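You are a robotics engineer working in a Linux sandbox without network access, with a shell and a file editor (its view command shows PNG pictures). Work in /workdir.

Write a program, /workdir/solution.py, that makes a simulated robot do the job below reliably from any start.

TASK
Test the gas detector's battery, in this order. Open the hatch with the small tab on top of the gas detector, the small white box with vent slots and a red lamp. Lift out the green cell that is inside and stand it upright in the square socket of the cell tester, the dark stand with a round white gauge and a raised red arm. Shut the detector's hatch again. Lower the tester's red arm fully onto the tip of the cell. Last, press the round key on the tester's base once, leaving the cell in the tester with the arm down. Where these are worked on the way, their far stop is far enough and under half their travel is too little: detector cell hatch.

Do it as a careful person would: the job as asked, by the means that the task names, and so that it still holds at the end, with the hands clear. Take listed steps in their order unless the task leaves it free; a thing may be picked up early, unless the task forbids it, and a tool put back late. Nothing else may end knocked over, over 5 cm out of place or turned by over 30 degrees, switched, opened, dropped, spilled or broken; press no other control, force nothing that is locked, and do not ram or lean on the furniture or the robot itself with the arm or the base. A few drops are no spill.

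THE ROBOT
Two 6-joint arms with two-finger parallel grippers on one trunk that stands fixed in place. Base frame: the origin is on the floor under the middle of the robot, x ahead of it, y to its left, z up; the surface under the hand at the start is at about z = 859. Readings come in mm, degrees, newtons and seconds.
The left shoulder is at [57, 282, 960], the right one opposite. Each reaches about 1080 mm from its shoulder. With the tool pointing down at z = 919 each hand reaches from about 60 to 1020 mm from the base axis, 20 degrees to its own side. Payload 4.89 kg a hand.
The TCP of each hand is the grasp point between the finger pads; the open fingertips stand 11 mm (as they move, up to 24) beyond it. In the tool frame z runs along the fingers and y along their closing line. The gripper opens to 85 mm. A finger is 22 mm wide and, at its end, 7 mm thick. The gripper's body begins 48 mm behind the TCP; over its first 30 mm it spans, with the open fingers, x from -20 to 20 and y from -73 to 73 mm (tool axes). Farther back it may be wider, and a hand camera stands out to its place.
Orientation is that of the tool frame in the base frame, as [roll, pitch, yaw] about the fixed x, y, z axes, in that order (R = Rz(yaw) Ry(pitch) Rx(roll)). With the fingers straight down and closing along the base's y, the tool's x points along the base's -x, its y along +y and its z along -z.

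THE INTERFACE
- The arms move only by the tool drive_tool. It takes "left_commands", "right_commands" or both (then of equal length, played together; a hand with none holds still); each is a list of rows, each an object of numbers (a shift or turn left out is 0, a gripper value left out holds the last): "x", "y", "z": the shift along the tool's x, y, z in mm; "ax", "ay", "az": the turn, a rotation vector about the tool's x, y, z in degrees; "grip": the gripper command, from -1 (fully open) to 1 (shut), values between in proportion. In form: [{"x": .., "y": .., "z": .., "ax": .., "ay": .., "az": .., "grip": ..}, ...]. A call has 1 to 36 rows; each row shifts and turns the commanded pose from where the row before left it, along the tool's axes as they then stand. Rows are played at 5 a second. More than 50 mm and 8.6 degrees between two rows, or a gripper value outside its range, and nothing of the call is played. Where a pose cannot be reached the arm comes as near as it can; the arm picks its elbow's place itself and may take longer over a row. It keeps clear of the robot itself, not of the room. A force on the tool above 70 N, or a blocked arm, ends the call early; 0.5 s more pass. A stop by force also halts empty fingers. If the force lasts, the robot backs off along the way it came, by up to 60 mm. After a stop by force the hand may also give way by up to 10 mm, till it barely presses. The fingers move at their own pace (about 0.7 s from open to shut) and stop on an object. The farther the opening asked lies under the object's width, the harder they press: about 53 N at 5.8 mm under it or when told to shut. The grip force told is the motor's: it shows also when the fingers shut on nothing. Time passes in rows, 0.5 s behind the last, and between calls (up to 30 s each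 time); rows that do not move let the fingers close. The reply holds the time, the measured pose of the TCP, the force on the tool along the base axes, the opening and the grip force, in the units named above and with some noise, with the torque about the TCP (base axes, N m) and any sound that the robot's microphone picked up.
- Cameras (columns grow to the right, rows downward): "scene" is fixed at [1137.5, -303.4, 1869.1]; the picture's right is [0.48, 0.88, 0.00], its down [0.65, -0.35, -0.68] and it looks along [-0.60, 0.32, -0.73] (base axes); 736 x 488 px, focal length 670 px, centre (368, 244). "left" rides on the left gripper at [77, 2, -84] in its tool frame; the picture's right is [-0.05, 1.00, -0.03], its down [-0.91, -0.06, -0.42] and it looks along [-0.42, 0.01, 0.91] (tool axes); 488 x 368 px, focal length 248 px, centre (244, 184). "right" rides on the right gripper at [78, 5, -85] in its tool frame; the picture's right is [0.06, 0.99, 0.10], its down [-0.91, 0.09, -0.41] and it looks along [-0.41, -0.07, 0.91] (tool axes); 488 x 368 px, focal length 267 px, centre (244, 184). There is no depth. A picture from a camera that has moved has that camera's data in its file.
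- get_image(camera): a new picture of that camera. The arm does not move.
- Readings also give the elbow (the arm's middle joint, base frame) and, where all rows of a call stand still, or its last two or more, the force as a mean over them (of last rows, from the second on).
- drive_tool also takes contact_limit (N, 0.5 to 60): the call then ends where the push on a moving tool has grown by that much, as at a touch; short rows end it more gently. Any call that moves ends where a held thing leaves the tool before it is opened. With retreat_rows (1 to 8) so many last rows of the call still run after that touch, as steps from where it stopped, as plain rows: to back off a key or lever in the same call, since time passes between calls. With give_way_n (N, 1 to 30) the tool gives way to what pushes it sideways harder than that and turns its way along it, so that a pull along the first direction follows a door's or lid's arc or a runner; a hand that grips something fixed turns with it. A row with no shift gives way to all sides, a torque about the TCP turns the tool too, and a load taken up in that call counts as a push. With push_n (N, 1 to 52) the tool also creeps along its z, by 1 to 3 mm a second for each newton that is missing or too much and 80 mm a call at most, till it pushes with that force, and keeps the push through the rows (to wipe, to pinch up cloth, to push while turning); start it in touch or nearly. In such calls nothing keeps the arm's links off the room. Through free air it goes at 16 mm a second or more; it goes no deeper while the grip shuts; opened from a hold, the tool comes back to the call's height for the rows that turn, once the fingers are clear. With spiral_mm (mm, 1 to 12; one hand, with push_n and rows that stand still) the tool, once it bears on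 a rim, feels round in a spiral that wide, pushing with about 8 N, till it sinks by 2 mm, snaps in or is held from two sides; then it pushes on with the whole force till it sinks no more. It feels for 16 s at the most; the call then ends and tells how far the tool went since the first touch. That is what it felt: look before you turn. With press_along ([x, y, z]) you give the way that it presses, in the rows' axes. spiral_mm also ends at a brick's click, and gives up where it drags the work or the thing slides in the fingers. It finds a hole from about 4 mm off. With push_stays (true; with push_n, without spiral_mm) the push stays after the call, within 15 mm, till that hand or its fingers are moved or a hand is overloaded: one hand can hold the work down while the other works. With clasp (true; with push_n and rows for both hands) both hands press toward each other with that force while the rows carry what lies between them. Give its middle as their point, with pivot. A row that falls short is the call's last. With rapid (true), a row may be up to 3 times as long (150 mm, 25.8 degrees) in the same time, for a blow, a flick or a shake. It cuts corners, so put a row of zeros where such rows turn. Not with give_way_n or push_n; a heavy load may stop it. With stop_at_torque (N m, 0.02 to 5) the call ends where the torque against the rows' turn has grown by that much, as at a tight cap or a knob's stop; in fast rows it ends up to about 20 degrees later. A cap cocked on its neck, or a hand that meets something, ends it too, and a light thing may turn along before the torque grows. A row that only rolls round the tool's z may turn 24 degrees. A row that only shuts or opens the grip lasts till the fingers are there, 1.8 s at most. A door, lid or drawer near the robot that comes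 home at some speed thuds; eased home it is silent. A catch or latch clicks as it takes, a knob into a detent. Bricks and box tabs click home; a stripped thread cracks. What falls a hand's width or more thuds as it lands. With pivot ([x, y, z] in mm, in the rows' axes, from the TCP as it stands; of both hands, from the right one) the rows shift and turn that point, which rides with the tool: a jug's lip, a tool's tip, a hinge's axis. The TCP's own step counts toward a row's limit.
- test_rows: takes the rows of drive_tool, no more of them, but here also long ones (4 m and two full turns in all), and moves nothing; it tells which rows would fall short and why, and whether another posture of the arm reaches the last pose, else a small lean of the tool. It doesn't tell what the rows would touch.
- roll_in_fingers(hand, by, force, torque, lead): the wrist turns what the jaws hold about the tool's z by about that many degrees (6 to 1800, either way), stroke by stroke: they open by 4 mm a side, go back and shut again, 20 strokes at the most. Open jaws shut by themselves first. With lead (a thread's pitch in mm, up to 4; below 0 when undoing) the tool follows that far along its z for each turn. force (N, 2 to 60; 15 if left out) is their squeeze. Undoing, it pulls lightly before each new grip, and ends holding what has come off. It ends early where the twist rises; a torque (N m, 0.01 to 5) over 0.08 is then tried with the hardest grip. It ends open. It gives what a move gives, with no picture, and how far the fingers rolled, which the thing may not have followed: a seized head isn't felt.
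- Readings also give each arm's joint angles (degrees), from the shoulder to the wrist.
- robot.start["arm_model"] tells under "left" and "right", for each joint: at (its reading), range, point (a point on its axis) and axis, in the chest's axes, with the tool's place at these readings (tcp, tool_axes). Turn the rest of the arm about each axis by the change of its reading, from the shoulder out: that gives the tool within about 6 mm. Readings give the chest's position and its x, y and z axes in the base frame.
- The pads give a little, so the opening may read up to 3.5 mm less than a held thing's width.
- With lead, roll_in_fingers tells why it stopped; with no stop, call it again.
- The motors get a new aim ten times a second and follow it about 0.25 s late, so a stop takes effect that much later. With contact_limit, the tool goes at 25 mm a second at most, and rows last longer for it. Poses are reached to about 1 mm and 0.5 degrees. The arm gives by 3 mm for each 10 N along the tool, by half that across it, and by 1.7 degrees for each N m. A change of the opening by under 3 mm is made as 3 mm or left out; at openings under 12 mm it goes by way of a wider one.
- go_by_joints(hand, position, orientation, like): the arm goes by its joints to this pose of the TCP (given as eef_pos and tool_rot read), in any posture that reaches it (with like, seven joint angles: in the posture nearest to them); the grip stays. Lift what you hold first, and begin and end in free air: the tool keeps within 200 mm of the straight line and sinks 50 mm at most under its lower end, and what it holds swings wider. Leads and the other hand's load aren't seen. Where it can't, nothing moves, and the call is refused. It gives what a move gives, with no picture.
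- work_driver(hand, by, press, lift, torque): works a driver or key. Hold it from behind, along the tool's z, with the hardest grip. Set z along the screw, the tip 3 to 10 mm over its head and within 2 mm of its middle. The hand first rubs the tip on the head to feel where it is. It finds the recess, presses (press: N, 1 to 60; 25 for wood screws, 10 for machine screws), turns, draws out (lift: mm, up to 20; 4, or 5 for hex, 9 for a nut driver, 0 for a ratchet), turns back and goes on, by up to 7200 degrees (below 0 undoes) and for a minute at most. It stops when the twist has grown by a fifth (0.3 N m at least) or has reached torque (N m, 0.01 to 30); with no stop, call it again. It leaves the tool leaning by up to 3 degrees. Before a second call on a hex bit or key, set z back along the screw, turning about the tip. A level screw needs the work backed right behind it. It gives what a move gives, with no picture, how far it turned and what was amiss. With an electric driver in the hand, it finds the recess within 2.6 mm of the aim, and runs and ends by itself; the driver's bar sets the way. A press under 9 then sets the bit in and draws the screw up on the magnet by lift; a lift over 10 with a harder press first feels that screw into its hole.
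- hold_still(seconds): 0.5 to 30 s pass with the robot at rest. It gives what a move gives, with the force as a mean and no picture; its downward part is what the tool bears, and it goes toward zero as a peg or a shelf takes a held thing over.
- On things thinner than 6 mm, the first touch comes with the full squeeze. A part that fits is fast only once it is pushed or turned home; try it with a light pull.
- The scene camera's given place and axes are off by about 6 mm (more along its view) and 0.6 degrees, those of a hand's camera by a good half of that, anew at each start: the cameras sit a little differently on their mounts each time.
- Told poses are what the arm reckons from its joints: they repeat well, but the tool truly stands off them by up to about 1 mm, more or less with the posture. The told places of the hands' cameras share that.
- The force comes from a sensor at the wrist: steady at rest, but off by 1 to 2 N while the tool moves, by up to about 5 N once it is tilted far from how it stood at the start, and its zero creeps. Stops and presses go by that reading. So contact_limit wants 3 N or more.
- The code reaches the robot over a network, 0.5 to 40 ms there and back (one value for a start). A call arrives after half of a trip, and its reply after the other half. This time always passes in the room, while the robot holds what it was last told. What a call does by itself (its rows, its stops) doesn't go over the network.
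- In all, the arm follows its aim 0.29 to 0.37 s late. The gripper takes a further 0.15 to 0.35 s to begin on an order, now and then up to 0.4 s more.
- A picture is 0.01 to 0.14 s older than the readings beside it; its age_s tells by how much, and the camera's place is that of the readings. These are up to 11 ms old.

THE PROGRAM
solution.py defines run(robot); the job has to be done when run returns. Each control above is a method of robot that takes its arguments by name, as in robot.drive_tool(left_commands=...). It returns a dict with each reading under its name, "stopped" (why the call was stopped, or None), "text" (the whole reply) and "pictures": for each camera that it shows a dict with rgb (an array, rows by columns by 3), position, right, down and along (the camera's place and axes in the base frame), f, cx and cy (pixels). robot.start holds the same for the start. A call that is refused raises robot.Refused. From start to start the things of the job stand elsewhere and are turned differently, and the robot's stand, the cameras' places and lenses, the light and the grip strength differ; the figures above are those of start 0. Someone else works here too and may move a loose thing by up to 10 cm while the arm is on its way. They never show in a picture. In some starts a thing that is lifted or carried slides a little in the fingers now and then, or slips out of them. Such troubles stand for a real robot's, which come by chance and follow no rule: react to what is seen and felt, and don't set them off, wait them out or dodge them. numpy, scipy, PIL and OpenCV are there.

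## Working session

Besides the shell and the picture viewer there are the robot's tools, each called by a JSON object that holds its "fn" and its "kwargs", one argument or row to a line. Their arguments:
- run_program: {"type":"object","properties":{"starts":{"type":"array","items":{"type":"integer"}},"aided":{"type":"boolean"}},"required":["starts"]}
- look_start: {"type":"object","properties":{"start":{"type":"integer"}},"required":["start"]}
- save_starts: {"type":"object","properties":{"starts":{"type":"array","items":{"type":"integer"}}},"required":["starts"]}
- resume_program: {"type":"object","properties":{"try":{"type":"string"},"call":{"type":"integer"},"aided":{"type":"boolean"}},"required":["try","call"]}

Start 0 reads:
clock: 0.0
left_eef_pos: [563.1, 274.7, 1147.0]
left_tool_rot: [180.0, 0.0, 180.0]
left_ft_force: [0.0, 0.0, 0.0]
left_moment: [0.0, 0.0, 0.0]
left_width: 85.1
left_grasp_force: 0.2
left_joint angles: [1.3, 1.9, 0.0, 87.4, 89.4, 90.0, 1.2]
left_elbow: [74.0, 413.0, 1385.1]
right_eef_pos: [445.2, -163.3, 1230.6]
right_tool_rot: [179.9, 0.0, 179.9]
right_ft_force: [0.0, 0.0, 0.0]
right_moment: [0.0, 0.0, 0.0]
right_width: 85.1
right_grasp_force: 0.0
right_joint angles: [16.8, -5.3, 0.0, 82.1, 76.9, 89.9, 16.9]
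right_elbow: [21.0, -424.9, 1383.1]
chest position: [-0.1, -0.1, 959.9]
chest axes: [[1.0, -0.0001, 0.0], [0.0001, 1.0, 0.0], [0.0, 0.0, 1.0]]
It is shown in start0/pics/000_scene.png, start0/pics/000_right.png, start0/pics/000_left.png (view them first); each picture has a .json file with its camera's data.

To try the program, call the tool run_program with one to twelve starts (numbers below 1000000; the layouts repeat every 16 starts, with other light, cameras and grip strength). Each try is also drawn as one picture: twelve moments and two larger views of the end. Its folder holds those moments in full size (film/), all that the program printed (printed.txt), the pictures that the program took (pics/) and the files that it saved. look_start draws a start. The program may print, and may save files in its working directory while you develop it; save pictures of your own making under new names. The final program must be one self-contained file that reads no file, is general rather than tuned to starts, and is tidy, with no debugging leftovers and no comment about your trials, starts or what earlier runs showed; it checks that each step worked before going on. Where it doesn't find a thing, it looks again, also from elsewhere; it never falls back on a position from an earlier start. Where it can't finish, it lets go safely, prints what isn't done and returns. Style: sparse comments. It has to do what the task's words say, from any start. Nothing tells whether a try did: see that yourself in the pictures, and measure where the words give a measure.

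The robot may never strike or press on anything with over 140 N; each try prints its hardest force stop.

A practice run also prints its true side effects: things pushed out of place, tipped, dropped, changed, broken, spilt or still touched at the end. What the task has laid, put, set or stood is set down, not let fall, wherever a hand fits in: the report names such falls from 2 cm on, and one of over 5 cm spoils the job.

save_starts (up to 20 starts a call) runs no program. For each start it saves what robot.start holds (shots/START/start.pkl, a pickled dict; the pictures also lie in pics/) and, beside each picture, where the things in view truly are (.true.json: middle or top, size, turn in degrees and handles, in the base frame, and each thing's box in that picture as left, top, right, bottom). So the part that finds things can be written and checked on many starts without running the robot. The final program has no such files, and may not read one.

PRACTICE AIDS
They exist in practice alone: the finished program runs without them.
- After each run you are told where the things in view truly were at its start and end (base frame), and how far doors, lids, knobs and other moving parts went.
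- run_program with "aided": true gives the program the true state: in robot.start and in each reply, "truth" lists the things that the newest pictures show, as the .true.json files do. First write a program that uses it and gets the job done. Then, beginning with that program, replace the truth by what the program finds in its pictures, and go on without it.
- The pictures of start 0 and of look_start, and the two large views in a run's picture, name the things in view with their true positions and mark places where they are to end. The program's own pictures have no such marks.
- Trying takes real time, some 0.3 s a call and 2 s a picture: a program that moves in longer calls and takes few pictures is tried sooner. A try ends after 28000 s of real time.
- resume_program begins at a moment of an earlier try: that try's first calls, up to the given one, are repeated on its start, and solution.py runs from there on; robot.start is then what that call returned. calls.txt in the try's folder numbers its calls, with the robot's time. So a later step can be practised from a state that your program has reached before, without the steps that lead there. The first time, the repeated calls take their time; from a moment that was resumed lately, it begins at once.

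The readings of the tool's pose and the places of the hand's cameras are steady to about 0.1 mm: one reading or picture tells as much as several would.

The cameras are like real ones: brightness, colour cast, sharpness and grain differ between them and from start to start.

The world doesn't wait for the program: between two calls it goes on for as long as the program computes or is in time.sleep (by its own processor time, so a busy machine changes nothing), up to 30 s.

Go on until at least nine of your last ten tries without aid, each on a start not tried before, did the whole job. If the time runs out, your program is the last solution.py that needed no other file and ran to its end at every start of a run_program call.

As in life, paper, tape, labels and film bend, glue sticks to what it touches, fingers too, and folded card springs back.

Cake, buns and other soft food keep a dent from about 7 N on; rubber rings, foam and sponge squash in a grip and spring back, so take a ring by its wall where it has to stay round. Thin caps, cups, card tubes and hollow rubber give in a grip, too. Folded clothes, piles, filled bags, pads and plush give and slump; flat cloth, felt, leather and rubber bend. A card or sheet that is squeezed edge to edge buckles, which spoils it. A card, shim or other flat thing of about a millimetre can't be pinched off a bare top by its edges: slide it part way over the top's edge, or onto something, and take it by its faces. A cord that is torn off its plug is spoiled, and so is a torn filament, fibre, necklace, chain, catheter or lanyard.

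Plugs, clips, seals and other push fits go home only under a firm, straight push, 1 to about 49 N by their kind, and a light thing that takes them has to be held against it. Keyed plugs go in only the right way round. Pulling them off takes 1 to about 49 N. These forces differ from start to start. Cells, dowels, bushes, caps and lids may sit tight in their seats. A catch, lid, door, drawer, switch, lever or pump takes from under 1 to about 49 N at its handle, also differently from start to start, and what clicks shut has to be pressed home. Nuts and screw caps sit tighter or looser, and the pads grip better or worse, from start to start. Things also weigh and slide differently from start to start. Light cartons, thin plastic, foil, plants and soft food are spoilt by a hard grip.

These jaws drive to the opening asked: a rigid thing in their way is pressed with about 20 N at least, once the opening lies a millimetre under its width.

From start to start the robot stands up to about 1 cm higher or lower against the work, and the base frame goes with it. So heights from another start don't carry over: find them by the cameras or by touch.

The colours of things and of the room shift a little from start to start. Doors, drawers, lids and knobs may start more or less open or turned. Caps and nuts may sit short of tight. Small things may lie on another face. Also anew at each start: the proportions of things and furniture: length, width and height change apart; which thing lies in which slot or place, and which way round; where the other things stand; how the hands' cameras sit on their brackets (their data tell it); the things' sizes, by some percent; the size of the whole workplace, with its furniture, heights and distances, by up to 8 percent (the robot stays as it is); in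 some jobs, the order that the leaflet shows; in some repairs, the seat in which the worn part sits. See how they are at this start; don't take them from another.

```bash
cd /workdir; ls -laR . | head -50; cat start0/pics/*.json; nproc; free -g; python3 -V; pip list 2>/dev/null
```

```text
.:
total 16
drwxr-xr-x  4 agent agent 4096 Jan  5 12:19 .
drwxr-xr-x 22 root  root  4096 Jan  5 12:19 ..
drwxr-xr-x  2 agent agent 4096 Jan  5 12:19 pics
drwxr-xr-x  3 agent agent 4096 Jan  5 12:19 start0

./pics:
total 8
drwxr-xr-x 2 agent agent 4096 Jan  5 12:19 .
drwxr-xr-x 4 agent agent 4096 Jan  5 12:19 ..

./start0:
total 12
drwxr-xr-x 3 agent agent 4096 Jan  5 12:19 .
drwxr-xr-x 4 agent agent 4096 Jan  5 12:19 ..
drwxr-xr-x 2 agent agent 4096 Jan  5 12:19 pics

./start0/pics:
total 1044
drwxr-xr-x 2 agent agent   4096 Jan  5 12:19 .
drwxr-xr-x 3 agent agent   4096 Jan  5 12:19 ..
-rw-r--r-- 1 agent agent    196 Jan  1  1970 000_left.json
-rw-r--r-- 1 agent agent 273122 Jan  1  1970 000_left.png
-rw-r--r-- 1 agent agent    196 Jan  1  1970 000_right.json
-rw-r--r-- 1 agent agent 269167 Jan  1  1970 000_right.png
-rw-r--r-- 1 agent agent    196 Jan  1  1970 000_scene.json
-rw-r--r-- 1 agent agent 499910 Jan  1  1970 000_scene.png
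{"position": [486.8, 277.8, 1230.5], "right": [0.0461, 0.9984, 0.0314], "down": [0.9061, -0.0551, 0.4195], "along": [0.4206, 0.0091, -0.9073], "f": 247.5, "cx": 244.0, "cy": 184.0, "age_s": 0.018}{"position": [367.8, -157.3, 1315.6], "right": [-0.0555, 0.9938, -0.0958], "down": [0.9084, 0.09, 0.4082], "along": [0.4144, -0.0645, -0.9078], "f": 267.3, "cx": 244.0, "cy": 184.0, "age_s": 0.04}{"position": [1137.5, -303.4, 1869.1], "right": [0.476, 0.8795, 0.0], "down": [0.6464, -0.3498, -0.6781], "along": [-0.5964, 0.3228, -0.7349], "f": 670.4, "cx": 368.0, "cy": 244.0, "age_s": 0.089}2
               total        used        free      shared  buff/cache   available
Mem:               3           0           3           0           0           3
Swap:              0           0           0
Python 3.13.15
```

View /workdir/start0/pics/000_scene.png

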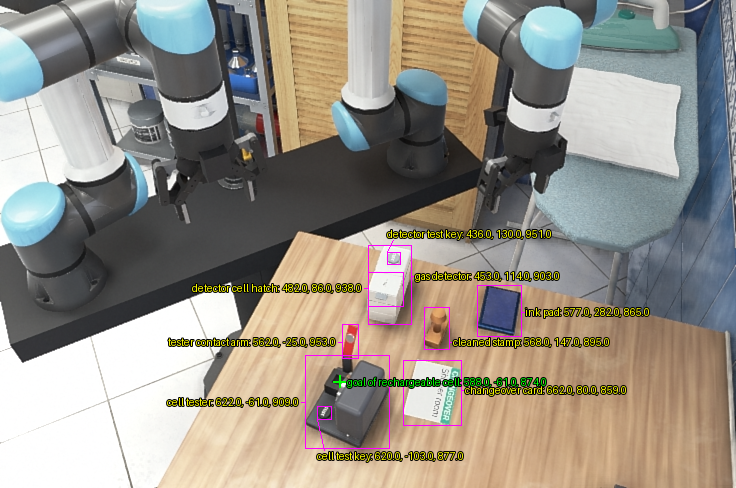

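View /workdir/start0/pics/000_right.png

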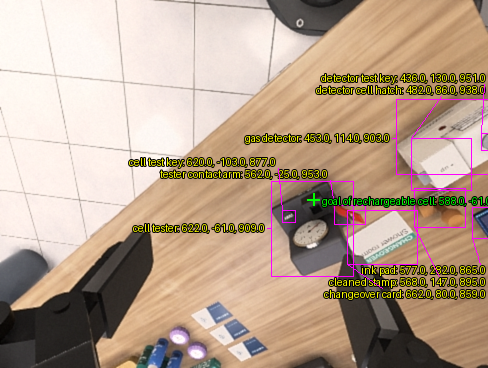

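View /workdir/start0/pics/000_left.png

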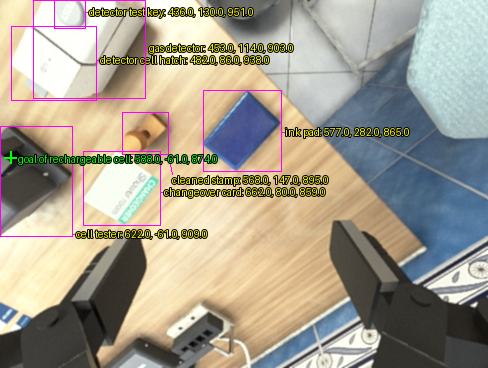

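{"fn": "save_starts", "kwargs": {
  "starts": [0,1,2,3,4,5,6,7,8,9,10,11,12,13,14,15]
}}

```text
shots/0: start.pkl, pics/000_scene.true.json, pics/000_right.true.json, pics/000_left.true.json
shots/1: start.pkl, pics/000_scene.true.json, pics/000_right.true.json, pics/000_left.true.json
shots/2: start.pkl, pics/000_scene.true.json, pics/000_right.true.json, pics/000_left.true.json
shots/3: start.pkl, pics/000_scene.true.json, pics/000_right.true.json, pics/000_left.true.json
shots/4: start.pkl, pics/000_scene.true.json, pics/000_right.true.json, pics/000_left.true.json
shots/5: start.pkl, pics/000_scene.true.json, pics/000_right.true.json, pics/000_left.true.json
shots/6: start.pkl, pics/000_scene.true.json, pics/000_right.true.json, pics/000_left.true.json
shots/7: start.pkl, pics/000_scene.true.json, pics/000_right.true.json, pics/000_left.true.json
shots/8: start.pkl, pics/000_scene.true.json, pics/000_right.true.json, pics/000_left.true.json
shots/9: start.pkl, pics/000_scene.true.json, pics/000_right.true.json, pics/000_left.true.json
shots/10: start.pkl, pics/000_scene.true.json, pics/000_right.true.json, pics/000_left.true.json
shots/11: start.pkl, pics/000_scene.true.json, pics/000_right.true.json, pics/000_left.true.json
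shots/12: start.pkl, pics/000_scene.true.json, pics/000_right.true.json, pics/000_left.true.json
shots/13: start.pkl, pics/000_scene.true.json, pics/000_right.true.json, pics/000_left.true.json
shots/14: start.pkl, pics/000_scene.true.json, pics/000_right.true.json, pics/000_left.true.json
shots/15: start.pkl, pics/000_scene.true.json, pics/000_right.true.json, pics/000_left.true.json
```

```bash
cd /workdir; ls -R shots | head -40; python3 -c "
import numpy, scipy, cv2, PIL; print(numpy.__version__, scipy.__version__, cv2.__version__, PIL.__version__)"; python3 -c "import torch" ; python3 -c "import sklearn"; python3 -c "import matplotlib"; which gcc g++ cc; python3 -c "import numba"; python3 -c "import mujoco"
```

```text
shots:
0
1
10
11
12
13
14
15
2
3
4
5
6
7
8
9

shots/0:
pics
start.pkl

shots/0/pics:
000_left.json
000_left.png
000_left.true.json
000_right.json
000_right.png
000_right.true.json
000_scene.json
000_scene.png
000_scene.true.json

shots/1:
pics
start.pkl

shots/1/pics:
000_left.json
000_left.png
2.3.5 1.16.1 4.12.0 12.3.0Traceback (most recent call last):
  File "<string>", line 1, in <module>
    import torch
ModuleNotFoundError: No module named 'torch'
Traceback (most recent call last):
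  File "<string>", line 1, in <module>
    import sklearn
ModuleNotFoundError: No module named 'sklearn'
Traceback (most recent call last):
  File "<string>", line 1, in <module>
    import matplotlib
ModuleNotFoundError: No module named 'matplotlib'
which: no gcc in (/usr/local/sbin:/usr/local/bin:/usr/sbin:/usr/bin:/sbin:/bin)
which: no g++ in (/usr/local/sbin:/usr/local/bin:/usr/sbin:/usr/bin:/sbin:/bin)
which: no cc in (/usr/local/sbin:/usr/local/bin:/usr/sbin:/usr/bin:/sbin:/bin)
Traceback (most recent call last):
  File "<string>", line 1, in <module>
    import numba
ModuleNotFoundError: No module named 'numba'
```

```bash
cd /workdir; cat shots/0/pics/000_scene.true.json; echo; python3 -c "
import pickle
d=pickle.load(open('shots/0/start.pkl','rb'))
for k,v in d.items():
    if k=='pictures':
        for c,p in v.items(): print(c,{a:(b if a!='rgb' else b.shape) for a,b in p.items()})
    else: print(k,':',v)
"
python3 -c "
from PIL import Image
for g in range(4):
    W=Image.new('RGB',(736*2,488*2))
    for i in range(4):
        W.paste(Image.open(f'shots/{g*4+i}/pics/000_scene.png'),((i%2)*736,(i//2)*488))
    W.save(f'pics/scenes{g}.png')
"
```

```text
{"time_s": 0.0, "things": [{"name": "detector cell hatch", "centre": [482.0, 86.0, 938.0], "handles": [[499.0, 69.0, 943.0]], "moves": "turns", "axis": [-0.7, -0.72, 0.0], "pivot": [462.0, 105.0, 947.0], "now": -0.0, "shut_open": [0.0, 130.0], "box": [368, 272, 403, 306]}, {"name": "tester bay", "top": [588.0, -61.0, 874.0], "size": [18.0, 18.0], "yaw": -54.0}, {"name": "tester contact arm", "centre": [562.0, -25.0, 953.0], "handles": [[556.0, -16.0, 974.0]], "moves": "turns", "axis": [-0.81, -0.59, 0.0], "pivot": [569.0, -34.0, 929.0], "now": 116.3, "shut_open": [0.0, 120.0], "box": [342, 324, 358, 358]}, {"name":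 "cell test key", "centre": [620.0, -103.0, 877.0], "handles": [[620.0, -103.0, 881.0]], "moves": "slides", "axis": [0.0, 0.0, -1.0], "now": -0.0, "shut_open": [0.0, 3.0], "box": [317, 406, 331, 419]}, {"name": "detector test key", "centre": [436.0, 130.0, 951.0], "handles": [[436.0, 130.0, 955.0]], "moves": "slides", "axis": [0.0, 0.0, -1.0], "now": -0.0, "shut_open": [0.0, 3.0], "box": [387, 252, 400, 264]}, {"name": "ink pad", "centre": [577.0, 282.0, 865.0], "size": [102.0, 68.0, 12.0], "yaw": -44.0, "tilt": 0, "foot_top_z": [859.0, 871.0], "box": [477, 285, 521, 336]}, {"name": "cleaned stamp", "centre": [568.0, 147.0, 895.0], "size": [57.0, 29.0, 72.0], "yaw": -51.0, "tilt": 0, "foot_top_z": [859.0, 930.0], "box": [424, 307, 449, 349]}, {"name": "gas detector", "centre": [453.0, 114.0, 903.0], "size": [116.0, 53.0, 88.0], "yaw": -44.0, "tilt": 0, "foot_top_z": [859.0, 947.0], "box": [368, 245, 411, 324]}, {"name": "changeover card", "centre": [662.0, 80.0, 859.0], "size": [111.0, 78.0, 1.0], "yaw": -43.0, "tilt": 0, "foot_top_z": [859.0, 860.0], "box": [403, 360, 461, 425]}, {"name": "cell tester", "centre": [622.0, -61.0, 909.0], "size": [118.0, 100.0, 100.0], "yaw": -54.0, "tilt": 0, "foot_top_z": [859.0, 959.0], "box": [305, 355, 389, 448]}]}
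stopped : None
text : clock: 0.0
left_eef_pos: [563.1, 274.7, 1147.0]
left_tool_rot: [180.0, 0.0, 180.0]
left_ft_force: [0.0, 0.0, 0.0]
left_moment: [0.0, 0.0, 0.0]
left_width: 85.1
left_grasp_force: 0.2
left_joint angles: [1.3, 1.9, 0.0, 87.4, 89.4, 90.0, 1.2]
left_elbow: [74.0, 413.0, 1385.1]
right_eef_pos: [445.2, -163.3, 1230.6]
right_tool_rot: [179.9, 0.0, 179.9]
right_ft_force: [0.0, 0.0, 0.0]
right_moment: [0.0, 0.0, 0.0]
right_width: 85.1
right_grasp_force: 0.0
right_joint angles: [16.8, -5.3, 0.0, 82.1, 76.9, 89.9, 16.9]
right_elbow: [21.0, -424.9, 1383.1]
chest position: [-0.1, -0.1, 959.9]
chest axes: [[1.0, -0.0001, 0.0], [0.0001, 1.0, 0.0], [0.0, 0.0, 1.0]]
clock : 0.0
left_eef_pos : [563.1, 274.7, 1147.0]
left_tool_rot : [180.0, 0.0, 180.0]
left_ft_force : [0.0, 0.0, 0.0]
left_moment : [0.0, 0.0, 0.0]
left_width : 85.1
left_grasp_force : 0.2
left_joint angles : [1.3, 1.9, 0.0, 87.4, 89.4, 90.0, 1.2]
left_elbow : [74.0, 413.0, 1385.1]
right_eef_pos : [445.2, -163.3, 1230.6]
right_tool_rot : [179.9, 0.0, 179.9]
right_ft_force : [0.0, 0.0, 0.0]
right_moment : [0.0, 0.0, 0.0]
right_width : 85.1
right_grasp_force : 0.0
right_joint angles : [16.8, -5.3, 0.0, 82.1, 76.9, 89.9, 16.9]
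right_elbow : [21.0, -424.9, 1383.1]
chest position : [-0.1, -0.1, 959.9]
chest axes : [[1.0, -0.0001, 0.0], [0.0001, 1.0, 0.0], [0.0, 0.0, 1.0]]
scene {'position': array([1137.5, -303.4, 1869.1]), 'right': array([0.476 , 0.8795, 0.    ]), 'down': array([ 0.6464, -0.3498, -0.6781]), 'along': array([-0.5964,  0.3228, -0.7349]), 'f': 670.4, 'cx': 368.0, 'cy': 244.0, 'age_s': 0.089, 'rgb': (488, 736, 3)}
right {'position': array([ 367.8, -157.3, 1315.6]), 'right': array([-0.0555,  0.9938, -0.0958]), 'down': array([0.9084, 0.09  , 0.4082]), 'along': array([ 0.4144, -0.0645, -0.9078]), 'f': 267.3, 'cx': 244.0, 'cy': 184.0, 'age_s': 0.04, 'rgb': (368, 488, 3)}
left {'position': array([ 486.8,  277.8, 1230.5]), 'right': array([0.0461, 0.9984, 0.0314]), 'down': array([ 0.9061, -0.0551,  0.4195]), 'along': array([ 0.4206,  0.0091, -0.9073]), 'f': 247.5, 'cx': 244.0, 'cy': 184.0, 'age_s': 0.018, 'rgb': (368, 488, 3)}
arm_model : {'left': {'at': [1.25, 1.92, 0.0, 87.44, 89.36, 89.96, 1.23], 'range': [[-170.0, 170.0], [-95.0, 112.0], [0.0, 0.0], [2.0, 164.0], [-66.0, 273.0], [-170.0, 170.0], [-175.0, 175.0]], 'point': [[60.0, 420.0, 0.0], [57.0, 282.0, 0.0], [57.0, 282.0, 0.0], [74.1, 412.7, 424.8], [466.0, 404.1, 429.1], [463.2, 277.1, 429.1], [563.2, 274.9, 329.1]], 'axis': [[0.0, 0.0, -1.0], [0.0219, 0.9998, 0.0], [0.0, 0.0, 0.0], [0.0219, 0.9998, 0.0], [-0.0219, -0.9998, 0.0], [0.9998, -0.0219, -0.0001], [0.0001, 0.0006, 1.0]], 'slides': [False, False, False, False, False, False, False], 'tcp': [563.2, 274.8, 187.1], 'tool_axes': [[-1.0, 0.0005, 0.0001], [0.0005, 1.0, -0.0006], [-0.0001, -0.0006, -1.0]]}, 'right': {'at': [16.83, -5.26, 0.0, 82.09, 76.9, 89.95, 16.9], 'range': [[-170.0, 170.0], [-95.0, 112.0], [0.0, 0.0], [2.0, 164.0], [-66.0, 273.0], [-170.0, 170.0], [-175.0, 175.0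]], 'point': [[60.0, -420.0, 0.0], [20.0, -287.9, 0.0], [20.0, -287.9, 0.0], [20.7, -424.6, 423.2], [386.1, -314.0, 512.5], [349.3, -192.5, 512.5], [445.1, -163.4, 412.6]], 'axis': [[0.0, 0.0, 1.0], [-0.2896, 0.9571, 0.0], [0.0, 0.0, 0.0], [-0.2896, 0.9571, 0.0], [0.2896, -0.9571, 0.0], [-0.9571, -0.2896, -0.0011], [0.0008, 0.0012, -1.0]], 'slides': [False, False, False, False, False, False, False], 'tcp': [445.2, -163.2, 270.5], 'tool_axes': [[-1.0, 0.0012, -0.0008], [0.0012, 1.0, 0.0012], [0.0008, 0.0012, -1.0]]}}
```

View /workdir/pics/scenes0.png

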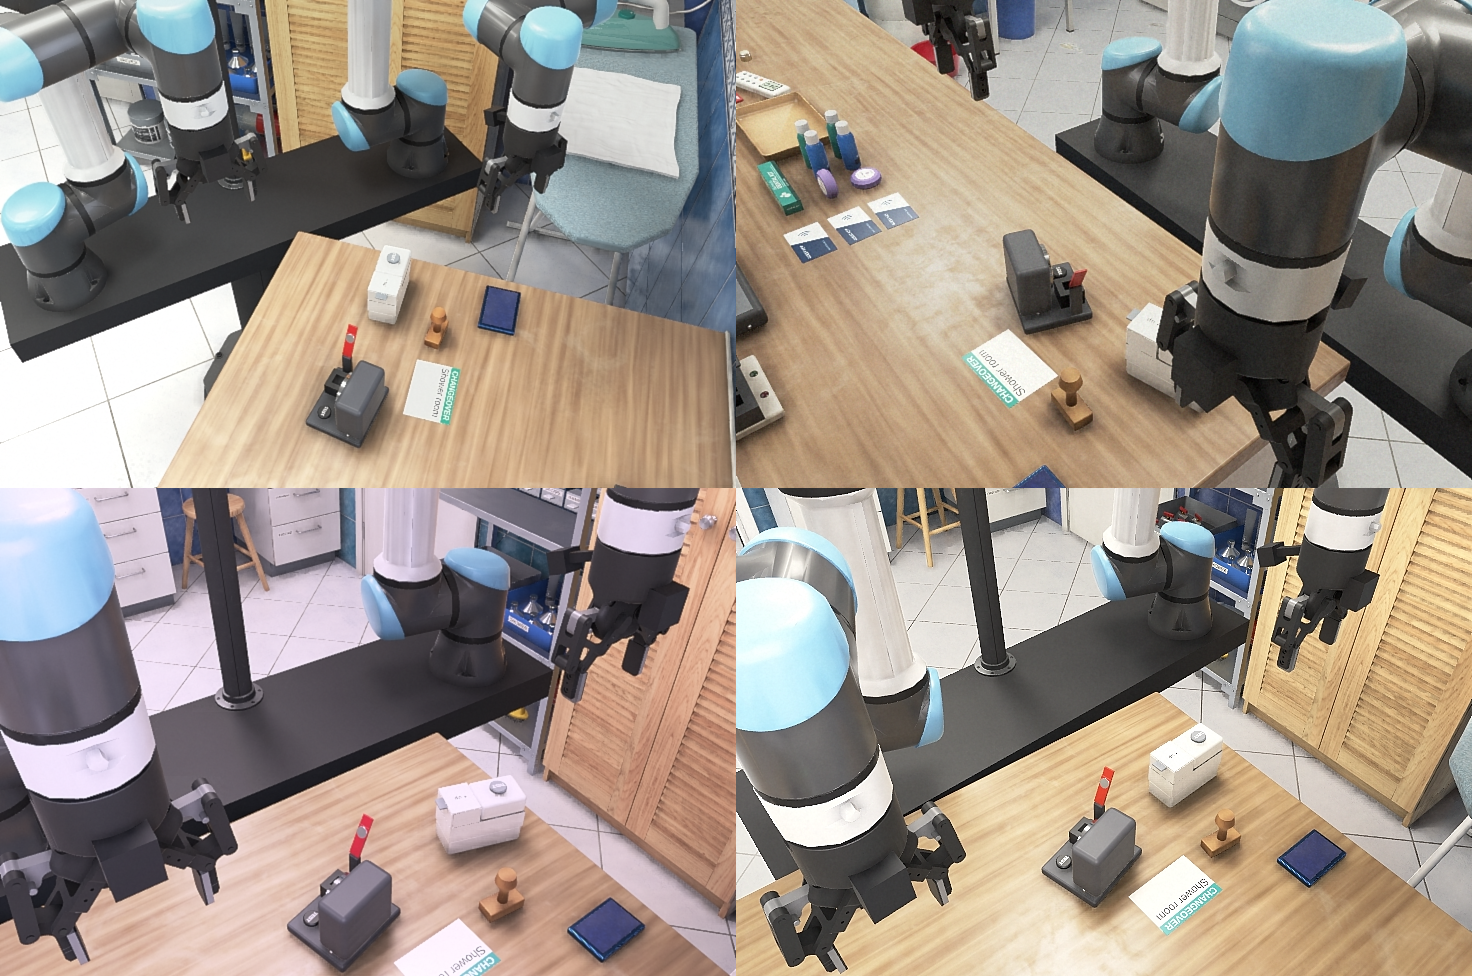

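View /workdir/pics/scenes1.png

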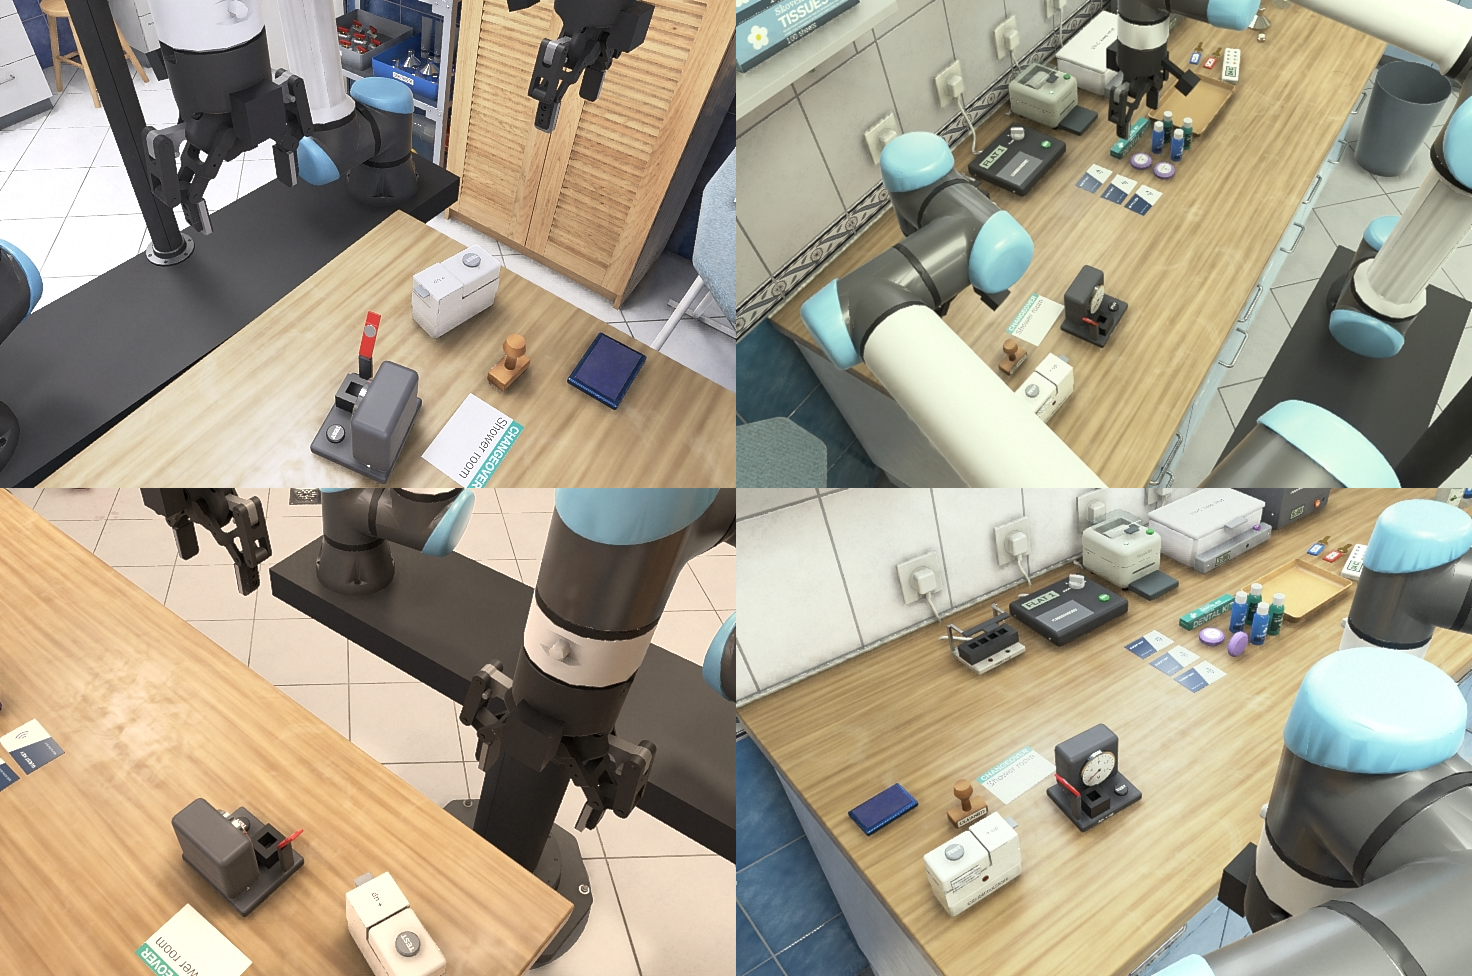

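```bash
cd /workdir; cat > tt.py <<'E'
import json,glob,pickle,sys
def truth(s):
    T={}
    for f in glob.glob(f'shots/{s}/pics/*.true.json'):
        for t in json.load(open(f))['things']: T[t['name']]=t
    return T
if __name__=='__main__':
  for n in ['gas detector','detector cell hatch','detector test key','cell tester','tester bay','tester contact arm','cell test key','cleaned stamp']:
    print(n)
    for s in range(16):
        t=truth(s).get(n)
        print('  ',s,t and ' '.join(f'{k}={v}' for k,v in t.items() if k not in('name','box','moves','tilt','shut_open')).replace('.0,',',').replace('.0]',']'))
  print(set(k for s in range(16) for k in truth(s)))
  for s in range(16):
    d=pickle.load(open(f'shots/{s}/start.pkl','rb'))
    print(s,d['left_eef_pos'],d['left_tool_rot'],d['right_eef_pos'],d['right_tool_rot'],d['pictures']['scene']['position'],[p['f'] for p in d['pictures'].values()])
E
python3 tt.py
```

```text
gas detector
   0 centre=[453, 114, 903] size=[116, 53, 88] yaw=-44.0 foot_top_z=[859, 947]
   1 centre=[459, 163, 923] size=[113, 52, 87] yaw=-72.0 foot_top_z=[880, 967]
   2 centre=[444, 117, 879] size=[105, 48, 80] yaw=-106.0 foot_top_z=[839, 919]
   3 centre=[439, 24, 876] size=[115, 52, 88] yaw=-90.0 foot_top_z=[833, 920]
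   4 centre=[434, 181, 943] size=[115, 52, 88] yaw=-100.0 foot_top_z=[900, 987]
   5 centre=[456, 114, 874] size=[106, 48, 81] yaw=-94.0 foot_top_z=[833, 914]
   6 centre=[626, 131, 899] size=[113, 51, 86] yaw=-109.0 foot_top_z=[856, 943]
   7 None
   8 centre=[396, 52, 798] size=[104, 47, 79] yaw=-94.0 foot_top_z=[758, 837]
   9 centre=[478, 78, 816] size=[103, 47, 78] yaw=-82.0 foot_top_z=[776, 855]
   10 centre=[453, 114, 830] size=[104, 47, 79] yaw=-103.0 foot_top_z=[790, 870]
   11 centre=[463, 140, 933] size=[118, 54, 90] yaw=-97.0 foot_top_z=[887, 978]
   12 centre=[445, 118, 917] size=[105, 48, 80] yaw=-104.0 foot_top_z=[877, 957]
   13 None
   14 centre=[497, 141, 921] size=[114, 52, 87] yaw=-113.0 foot_top_z=[878, 965]
   15 centre=[446, 159, 913] size=[103, 47, 79] yaw=-105.0 foot_top_z=[874, 953]
detector cell hatch
   0 centre=[482, 86, 938] handles=[[499, 69, 943]] axis=[-0.7, -0.72, 0] pivot=[462, 105, 947] now=-0.0
   1 centre=[471, 124, 957] handles=[[478, 103, 963]] axis=[-0.95, -0.3, 0] pivot=[463, 151, 967] now=-0.0
   2 centre=[434, 82, 911] handles=[[428, 61, 915]] axis=[-0.96, 0.28, 0] pivot=[441, 106, 919] now=-0.0
   3 centre=[438, -17, 911] handles=[[438, -40, 916]] axis=[-1, 0, 0] pivot=[439, 12, 920] now=-0.0
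   4 centre=[427, 141, 978] handles=[[423, 119, 983]] axis=[-0.98, 0.17, 0] pivot=[432, 169, 987] now=-0.0
   5 centre=[454, 77, 905] handles=[[452, 55, 910]] axis=[-1, 0.06, 0] pivot=[455, 103, 914] now=-0.0
   6 centre=[613, 93, 933] handles=[[605, 72, 938]] axis=[-0.94, 0.33, 0] pivot=[622, 120, 943] now=-0.0
   7 centre=[779, 101, 1051] handles=[[776, 78, 1057]] axis=[-0.99, 0.12, 0] pivot=[782, 129, 1061] now=-0.0
   8 centre=[394, 16, 829] handles=[[392, -5, 833]] axis=[-1, 0.07, 0] pivot=[396, 41, 837] now=-0.0
   9 centre=[483, 42, 846] handles=[[486, 22, 851]] axis=[-0.99, -0.13, 0] pivot=[480, 67, 855] now=-0.0
   10 centre=[445, 78, 861] handles=[[440, 58, 866]] axis=[-0.97, 0.23, 0] pivot=[450, 103, 870] now=-0.0
   11 centre=[458, 98, 968] handles=[[455, 75, 974]] axis=[-0.99, 0.12, 0] pivot=[462, 127, 978] now=-0.0
   12 centre=[436, 82, 949] handles=[[431, 61, 954]] axis=[-0.97, 0.24, 0] pivot=[442, 107, 957] now=-0.0
   13 centre=[363, 131, 861] handles=[[358, 111, 866]] axis=[-0.96, 0.26, 0] pivot=[370, 155, 870] now=-0.0
   14 centre=[481, 104, 955] handles=[[472, 83, 960]] axis=[-0.92, 0.39, 0] pivot=[492, 129, 965] now=-0.0
   15 centre=[436, 124, 944] handles=[[430, 104, 949]] axis=[-0.96, 0.26, 0] pivot=[443, 148, 953] now=-0.0
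detector test key
   0 centre=[436, 130, 951] handles=[[436, 130, 955]] axis=[0, 0, -1] now=-0.0
   1 None
   2 centre=[450, 137, 923] handles=[[450, 137, 926]] axis=[0, 0, -1] now=-0.0
   3 centre=[439, 47, 924] handles=[[439, 47, 928]] axis=[0, 0, -1] now=-0.0
   4 centre=[438, 204, 991] handles=[[438, 204, 995]] axis=[0, 0, -1] now=-0.0
   5 centre=[457, 135, 918] handles=[[457, 135, 921]] axis=[0, 0, -1] now=-0.0
   6 centre=[633, 153, 946] handles=[[633, 153, 950]] axis=[0, 0, -1] now=-0.0
   7 None
   8 centre=[398, 73, 841] handles=[[398, 73, 844]] axis=[0, 0, -1] now=-0.0
   9 centre=[476, 98, 858] handles=[[476, 98, 861]] axis=[0, 0, -1] now=-0.0
   10 centre=[458, 134, 873] handles=[[458, 134, 876]] axis=[0, 0, -1] now=-0.0
   11 centre=[466, 164, 982] handles=[[466, 164, 985]] axis=[0, 0, -1] now=-0.0
   12 centre=[450, 139, 961] handles=[[450, 139, 964]] axis=[0, 0, -1] now=-0.0
   13 None
   14 centre=[506, 162, 968] handles=[[506, 162, 972]] axis=[0, 0, -1] now=-0.0
   15 centre=[451, 179, 956] handles=[[451, 179, 959]] axis=[0, 0, -1] now=-0.0
cell tester
   0 centre=[622, -61, 909] size=[118, 100, 100] yaw=-54.0 foot_top_z=[859, 959]
   1 centre=[505, -55, 929] size=[115, 98, 98] yaw=-108.0 foot_top_z=[880, 978]
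   2 centre=[467, -107, 884] size=[107, 91, 91] yaw=-73.0 foot_top_z=[839, 930]
   3 None
   4 centre=[478, -37, 949] size=[117, 99, 99] yaw=-70.0 foot_top_z=[900, 999]
   5 centre=[484, -85, 879] size=[108, 92, 92] yaw=-84.0 foot_top_z=[833, 925]
   6 centre=[648, -83, 905] size=[115, 98, 98] yaw=-92.0 foot_top_z=[856, 954]
   7 centre=[779, -85, 1023] size=[117, 99, 99] yaw=-100.0 foot_top_z=[973, 1072]
   8 None
   9 centre=[513, -130, 821] size=[105, 89, 89] yaw=-102.0 foot_top_z=[776, 865]
   10 centre=[517, -90, 835] size=[106, 90, 90] yaw=-74.0 foot_top_z=[790, 880]
   11 centre=[495, -95, 939] size=[121, 102, 102] yaw=-95.0 foot_top_z=[887, 990]
   12 centre=[453, -86, 923] size=[107, 91, 91] yaw=-83.0 foot_top_z=[877, 968]
   13 centre=[407, -14, 836] size=[104, 88, 88] yaw=-82.0 foot_top_z=[792, 880]
   14 centre=[511, -88, 927] size=[116, 98, 98] yaw=-79.0 foot_top_z=[878, 976]
   15 centre=[500, -43, 919] size=[105, 89, 89] yaw=-79.0 foot_top_z=[874, 963]
tester bay
   0 top=[588, -61, 874] size=[18, 18] yaw=-54.0
   1 top=[486, -28, 895] size=[18, 18] yaw=-108.0
   2 top=[438, -97, 853] size=[16, 16] yaw=-73.0
   3 None
   4 top=[446, -27, 914] size=[18, 18] yaw=-70.0
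   5 top=[458, -69, 847] size=[16, 16] yaw=-84.0
   6 top=[623, -63, 870] size=[17, 17] yaw=-92.0
   7 top=[756, -61, 988] size=[18, 18] yaw=-100.0
   8 top=[425, -124, 772] size=[16, 16] yaw=-97.0
   9 top=[494, -108, 789] size=[16, 16] yaw=-102.0
   10 top=[489, -79, 804] size=[16, 16] yaw=-74.0
   11 top=[469, -72, 902] size=[18, 18] yaw=-95.0
   12 top=[427, -71, 890] size=[16, 16] yaw=-83.0
   13 top=[381, 0, 805] size=[16, 16] yaw=-82.0
   14 top=[481, -74, 892] size=[18, 18] yaw=-79.0
   15 top=[474, -30, 887] size=[16, 16] yaw=-79.0
tester contact arm
   0 centre=[562, -25, 953] handles=[[556, -16, 974]] axis=[-0.81, -0.59, 0] pivot=[569, -34, 929] now=116.3
   1 centre=[499, 15, 971] handles=[[503, 26, 992]] axis=[-0.95, 0.31, 0] pivot=[495, 2, 949] now=120.0
   2 centre=[426, -57, 924] handles=[[423, -46, 942]] axis=[-0.96, -0.29, 0] pivot=[430, -69, 903] now=120.0
   3 centre=[421, -136, 926] handles=[[419, -125, 947]] axis=[-0.98, -0.21, 0] pivot=[424, -147, 903] now=116.5
   4 centre=[430, 16, 992] handles=[[426, 27, 1013]] axis=[-0.94, -0.34, 0] pivot=[435, 3, 970] now=120.0
   5 centre=[453, -27, 919] handles=[[452, -16, 938]] axis=[-0.99, -0.1, 0] pivot=[454, -39, 898] now=120.0
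   6 centre=[624, -18, 947] handles=[[624, -6, 968]] axis=[-1, 0.03, 0] pivot=[624, -31, 925] now=120.0
   7 centre=[764, -17, 1065] handles=[[766, -4, 1086]] axis=[-0.99, 0.17, 0] pivot=[761, -29, 1043] now=120.0
   8 centre=[430, -86, 844] handles=[[431, -78, 864]] axis=[-0.99, 0.12, 0] pivot=[428, -95, 822] now=112.4
   9 centre=[502, -68, 859] handles=[[505, -57, 877]] axis=[-0.98, 0.21, 0] pivot=[500, -79, 839] now=120.0
   10 centre=[478, -40, 874] handles=[[475, -29, 892]] axis=[-0.96, -0.27, 0] pivot=[481, -51, 854] now=120.0
   11 centre=[473, -26, 983] handles=[[475, -13, 1004]] axis=[-1, 0.09, 0] pivot=[472, -39, 960] now=120.0
   12 centre=[422, -31, 963] handles=[[421, -21, 983]] axis=[-0.99, -0.11, 0] pivot=[423, -41, 941] now=115.4
   13 centre=[376, 39, 874] handles=[[375, 48, 894]] axis=[-0.99, -0.13, 0] pivot=[377, 29, 854] now=115.8
   14 centre=[473, -32, 970] handles=[[471, -22, 992]] axis=[-0.98, -0.19, 0] pivot=[475, -42, 947] now=114.0
   15 centre=[466, 7, 958] handles=[[465, 15, 978]] axis=[-0.98, -0.19, 0] pivot=[468, -2, 937] now=111.8
cell test key
   0 centre=[620, -103, 877] handles=[[620, -103, 881]] axis=[0, 0, -1] now=-0.0
   1 centre=[470, -77, 898] handles=[[470, -77, 902]] axis=[0, 0, -1] now=-0.0
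   2 centre=[452, -143, 856] handles=[[452, -143, 859]] axis=[0, 0, -1] now=-0.0
   3 centre=[441, -230, 851] handles=[[441, -230, 854]] axis=[0, 0, -1] now=-0.0
   4 centre=[464, -76, 918] handles=[[464, -76, 921]] axis=[0, 0, -1] now=-0.0
   5 centre=[463, -117, 850] handles=[[463, -117, 853]] axis=[0, 0, -1] now=-0.0
   6 centre=[621, -114, 874] handles=[[621, -114, 878]] axis=[0, 0, -1] now=-0.0
   7 centre=[747, -113, 992] handles=[[747, -113, 995]] axis=[0, 0, -1] now=-0.0
   8 centre=[419, -171, 775] handles=[[419, -171, 778]] axis=[0, 0.01, -1] now=-0.0
   9 centre=[484, -153, 793] handles=[[484, -153, 796]] axis=[0, 0, -1] now=-0.0
   10 centre=[502, -124, 807] handles=[[502, -124, 810]] axis=[0, 0, -1] now=-0.0
   11 centre=[464, -126, 907] handles=[[464, -126, 910]] axis=[0, 0, -1] now=-0.0
   12 centre=[432, -118, 894] handles=[[432, -118, 897]] axis=[0, 0, -1] now=-0.0
   13 centre=[387, -45, 808] handles=[[387, -45, 811]] axis=[0, 0, -1] now=-0.0
   14 centre=[491, -125, 896] handles=[[491, -125, 900]] axis=[0, 0, -1] now=-0.0
   15 centre=[483, -76, 891] handles=[[483, -76, 894]] axis=[0, 0, -1] now=-0.0
cleaned stamp
   0 centre=[568, 147, 895] size=[57, 29, 72] yaw=-51.0 foot_top_z=[859, 930]
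   1 centre=[589, 124, 915] size=[56, 29, 70] yaw=-93.0 foot_top_z=[880, 950]
   2 centre=[553, 63, 872] size=[51, 27, 65] yaw=-94.0 foot_top_z=[839, 904]
   3 centre=[562, -27, 868] size=[56, 29, 71] yaw=-99.0 foot_top_z=[833, 904]
   4 centre=[554, 148, 935] size=[56, 29, 71] yaw=-92.0 foot_top_z=[900, 971]
   5 centre=[553, 78, 866] size=[52, 27, 66] yaw=-92.0 foot_top_z=[833, 899]
   6 centre=[749, 71, 891] size=[56, 29, 70] yaw=-98.0 foot_top_z=[856, 926]
   7 None
   8 centre=[505, 18, 790] size=[51, 26, 64] yaw=-91.0 foot_top_z=[758, 822]
   9 centre=[592, 31, 808] size=[50, 26, 63] yaw=-96.0 foot_top_z=[776, 840]
   10 centre=[574, 73, 822] size=[51, 26, 64] yaw=-88.0 foot_top_z=[790, 855]
   11 centre=[582, 82, 924] size=[58, 30, 73] yaw=-91.0 foot_top_z=[887, 961]
   12 centre=[546, 84, 910] size=[52, 27, 65] yaw=-95.0 foot_top_z=[877, 942]
   13 centre=[475, 132, 823] size=[50, 26, 63] yaw=-92.0 foot_top_z=[792, 855]
   14 centre=[621, 82, 913] size=[56, 29, 70] yaw=-99.0 foot_top_z=[878, 948]
   15 centre=[562, 121, 906] size=[51, 26, 64] yaw=-92.0 foot_top_z=[874, 938]
{'charger contact bar', 'cell tester', 'detector test key', 'tester contact arm', 'ink pad', 'cleaned stamp', 'cell charger', 'wrapped lavender soap', 'cell test key', 'detector cell hatch', 'gas detector', 'cell charger plug', 'dental kit box', 'key card coder', 'card write key', 'tester bay', 'changeover card', 'guest shower gel bottle', 'door key card'}
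0 [563.1, 274.7, 1147.0] [180.0, 0.0, 180.0] [445.2, -163.3, 1230.6] [179.9, 0.0, 179.9] [1137.5 -303.4 1869.1] [670.4, 267.3, 247.5]
1 [615.0, 374.5, 1150.8] [180.0, 0.0, 179.9] [528.1, -190.3, 1180.5] [180.0, 0.0, 179.9] [ 858.9  545.9 1565.1] [670.4, 273.2, 264.8]
2 [530.9, 179.8, 1124.9] [-180.0, 0.0, -180.0] [553.8, -322.7, 1113.0] [-180.0, 0.0, 179.9] [ 889.  -343.9 1523.7] [670.4, 229.2, 228.8]
3 [551.3, 99.5, 1127.8] [180.0, 0.0, -180.0] [550.0, -487.9, 1120.0] [179.9, 0.0, 180.0] [ 864.4 -529.5 1574.9] [611.3, 235.4, 270.4]
4 [489.1, 273.4, 1221.1] [-180.0, 0.0, 180.0] [379.0, -84.1, 1237.4] [-180.0, 0.0, 180.0] [ 743.1 -289.2 1563.3] [590.5, 272.0, 252.0]
5 [531.4, 176.2, 1132.1] [-179.9, -0.1, -180.0] [502.5, -248.5, 1200.7] [-180.0, 0.0, 179.9] [  63.3  518.2 1910.9] [670.4, 273.3, 263.5]
6 [527.1, 191.6, 1131.1] [180.0, 0.0, 180.0] [526.6, -191.8, 1170.0] [-180.0, 0.1, -180.0] [ 862.8  292.5 1572.9] [670.4, 224.1, 235.7]
7 [357.2, 152.3, 1271.0] [180.0, 0.1, -180.0] [451.5, -144.2, 1222.6] [-180.0, 0.0, 180.0] [ 289.4  407.4 1752.9] [670.4, 274.9, 234.2]
8 [601.8, 200.0, 1035.8] [179.9, 0.0, 180.0] [547.0, -385.1, 1111.0] [180.0, 0.1, 180.0] [ 283.5 -768.4 1431.4] [670.4, 272.2, 280.9]
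9 [515.7, 218.0, 1084.5] [-180.0, 0.0, -180.0] [498.0, -257.1, 1128.4] [180.0, -0.1, -180.0] [ 268.2 -642.3 1387.7] [670.4, 226.7, 237.5]
10 [641.3, 299.6, 1056.6] [-180.0, 0.0, -179.9] [517.3, -216.5, 1123.4] [-180.0, 0.0, 180.0] [ 292.9 -649.3 1384.2] [670.4, 248.9, 266.0]
11 [497.7, 258.4, 1229.6] [-180.0, 0.1, 180.0] [527.7, -189.5, 1200.9] [-180.0, 0.0, -180.0] [ 149.1 -401.5 1668.9] [670.4, 244.6, 227.2]
12 [501.1, 250.9, 1214.9] [-180.0, 0.0, -180.0] [448.6, -155.3, 1221.3] [180.0, 0.0, 180.0] [   4.4  387.6 1640.2] [670.4, 240.7, 223.9]
13 [628.4, 324.1, 1138.8] [180.0, 0.0, 180.0] [549.7, -110.4, 1074.1] [-180.0, 0.0, 180.0] [ 193.  -413.7 1598.9] [646.1, 245.3, 233.4]
14 [527.0, 190.6, 1201.9] [-180.0, 0.0, 179.9] [512.3, -228.5, 1214.8] [-180.0, 0.1, 179.9] [ 939.5 -601.1 1793.8] [670.4, 231.3, 237.2]
15 [537.4, 335.7, 1194.4] [-180.0, 0.0, -180.0] [522.7, -201.7, 1170.6] [-180.0, 0.0, -180.0] [ 701.5  409.1 1696.3] [670.4, 269.3, 230.2]
```

```bash
cd /workdir; mkdir -p dev; cat > dev/base.py <<'E'
import pickle
import numpy as np
import cv2
from scipy.spatial.transform import Rotation as Rot

UP = np.array([0.0, 0.0, 1.0])


def unit(v):
    v = np.asarray(v, float)
    return v / np.linalg.norm(v)


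def turn(axis, degrees):
    return Rot.from_rotvec(unit(axis) * np.radians(degrees)).as_matrix()


def tool_axes(z, x):
    z = unit(z)
    x = unit(np.asarray(x, float) - np.dot(x, z) * z)
    return np.column_stack([x, np.cross(z, x), z])


class Hand:
    def __init__(self, robot, side, state):
        self.robot, self.side, self.state = robot, side, state
        pic = robot.start["pictures"].get(side) or robot.get_image(camera=side)["pictures"][side]
        self.cam_p = self.R.T @ (np.array(pic["position"]) - self.p)
        self.cam_R = self.R.T @ np.column_stack([pic["right"], pic["down"], pic["along"]])

    def read(self, k):
        return self.state[self.side + "_" + k]

    @property
    def p(self):
        return np.array(self.read("eef_pos"), float)

    @property
    def R(self):
        return Rot.from_euler("xyz", self.read("tool_rot"), degrees=True).as_matrix()

    @property
    def F(self):
        return np.array(self.read("ft_force"), float)

    def rows(self, poses, step=45, astep=8, grip=None):
        p, R, rows = self.p, self.R, []
        for q, S in poses:
            S = R if S is None else S
            rv = Rot.from_matrix(R.T @ S).as_rotvec()
            n = int(max(1, np.ceil(np.linalg.norm(q - p) / step), np.ceil(np.degrees(np.linalg.norm(rv)) / astep)))
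            d = (q - p) / n
            for i in range(n):
                row = dict(zip(("x", "y", "z", "ax", "ay", "az"), map(float, np.r_[R.T @ d, np.degrees(rv) / n])))
                if grip is not None:
                    row["grip"] = grip
                rows.append(row)
                R = R @ Rot.from_rotvec(rv / n).as_matrix()
            p = np.array(q, float)
        return rows

    def drive(self, rows, **kw):
        for i in range(0, len(rows), 36):
            r = self.robot.drive_tool(**{self.side + "_commands": rows[i:i + 36]}, **kw)
            self.state.update(r)
            if r["stopped"]:
                print("STOP", r["stopped"])
                break
        return r

    def go(self, p, R=None, step=45, astep=8, grip=None, **kw):
        return self.drive(self.rows([(np.asarray(p, float), R)], step, astep, grip), **kw)

    def view_pose(self, target, R, dist):
        return np.asarray(target) - R @ (self.cam_R[:, 2] * dist + self.cam_p)

    def snap(self, cam=None):
        r = self.robot.get_image(camera=cam or self.side)
        self.state.update(r)
        return r["pictures"][cam or self.side]

    def log(self, tag):
        print(tag, self.side, "t", self.state["clock"], "p", self.p, "rot", self.read("tool_rot"), "F", self.F, "M", self.read("moment"), "w", self.read("width"), self.read("grasp_force"))


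def truths(r, T):
    for t in r.get("truth") or []:
        T[t["name"]] = t
    return T
E
cat > dev/e1.py <<'E'

def run(robot):
    st = dict(robot.start)
    print(type(st["truth"]), str(st["truth"])[:300])
    T = truths(st, {})
    L, Rr = Hand(robot, "left", st), Hand(robot, "right", st)
    det, tes = T["gas detector"], T["cell tester"]
    for H, o, other in ((L, det, Rr), (Rr, tes, L)):
        home = H.p, H.R
        A = turn(UP, o["yaw"])
        c = np.array(o["centre"])
        for az, tilt, dist in ((0, 0, 260), (0, 25, 230), (-70, 15, 220), (70, 15, 220), (0, -24, 230)):
            B = A @ turn(UP, az)
            R = turn(B[:, 0], tilt) @ tool_axes(-UP, -B[:, 1])
            p = H.view_pose(c + [0, 0, 10], R, dist)
            p[2] = max(p[2], o["foot_top_z"][1] + 60)
            r = H.go(p, R)
            print(r["text"][:1500] if az == 70 else "", list(r["pictures"]), list(r) if az == 70 else "")
            print("want", p.round(1)); H.log("view")
            H.snap()
        H.go(*home)
E
cat dev/base.py dev/e1.py > solution.py
```

```text
(no output)
```

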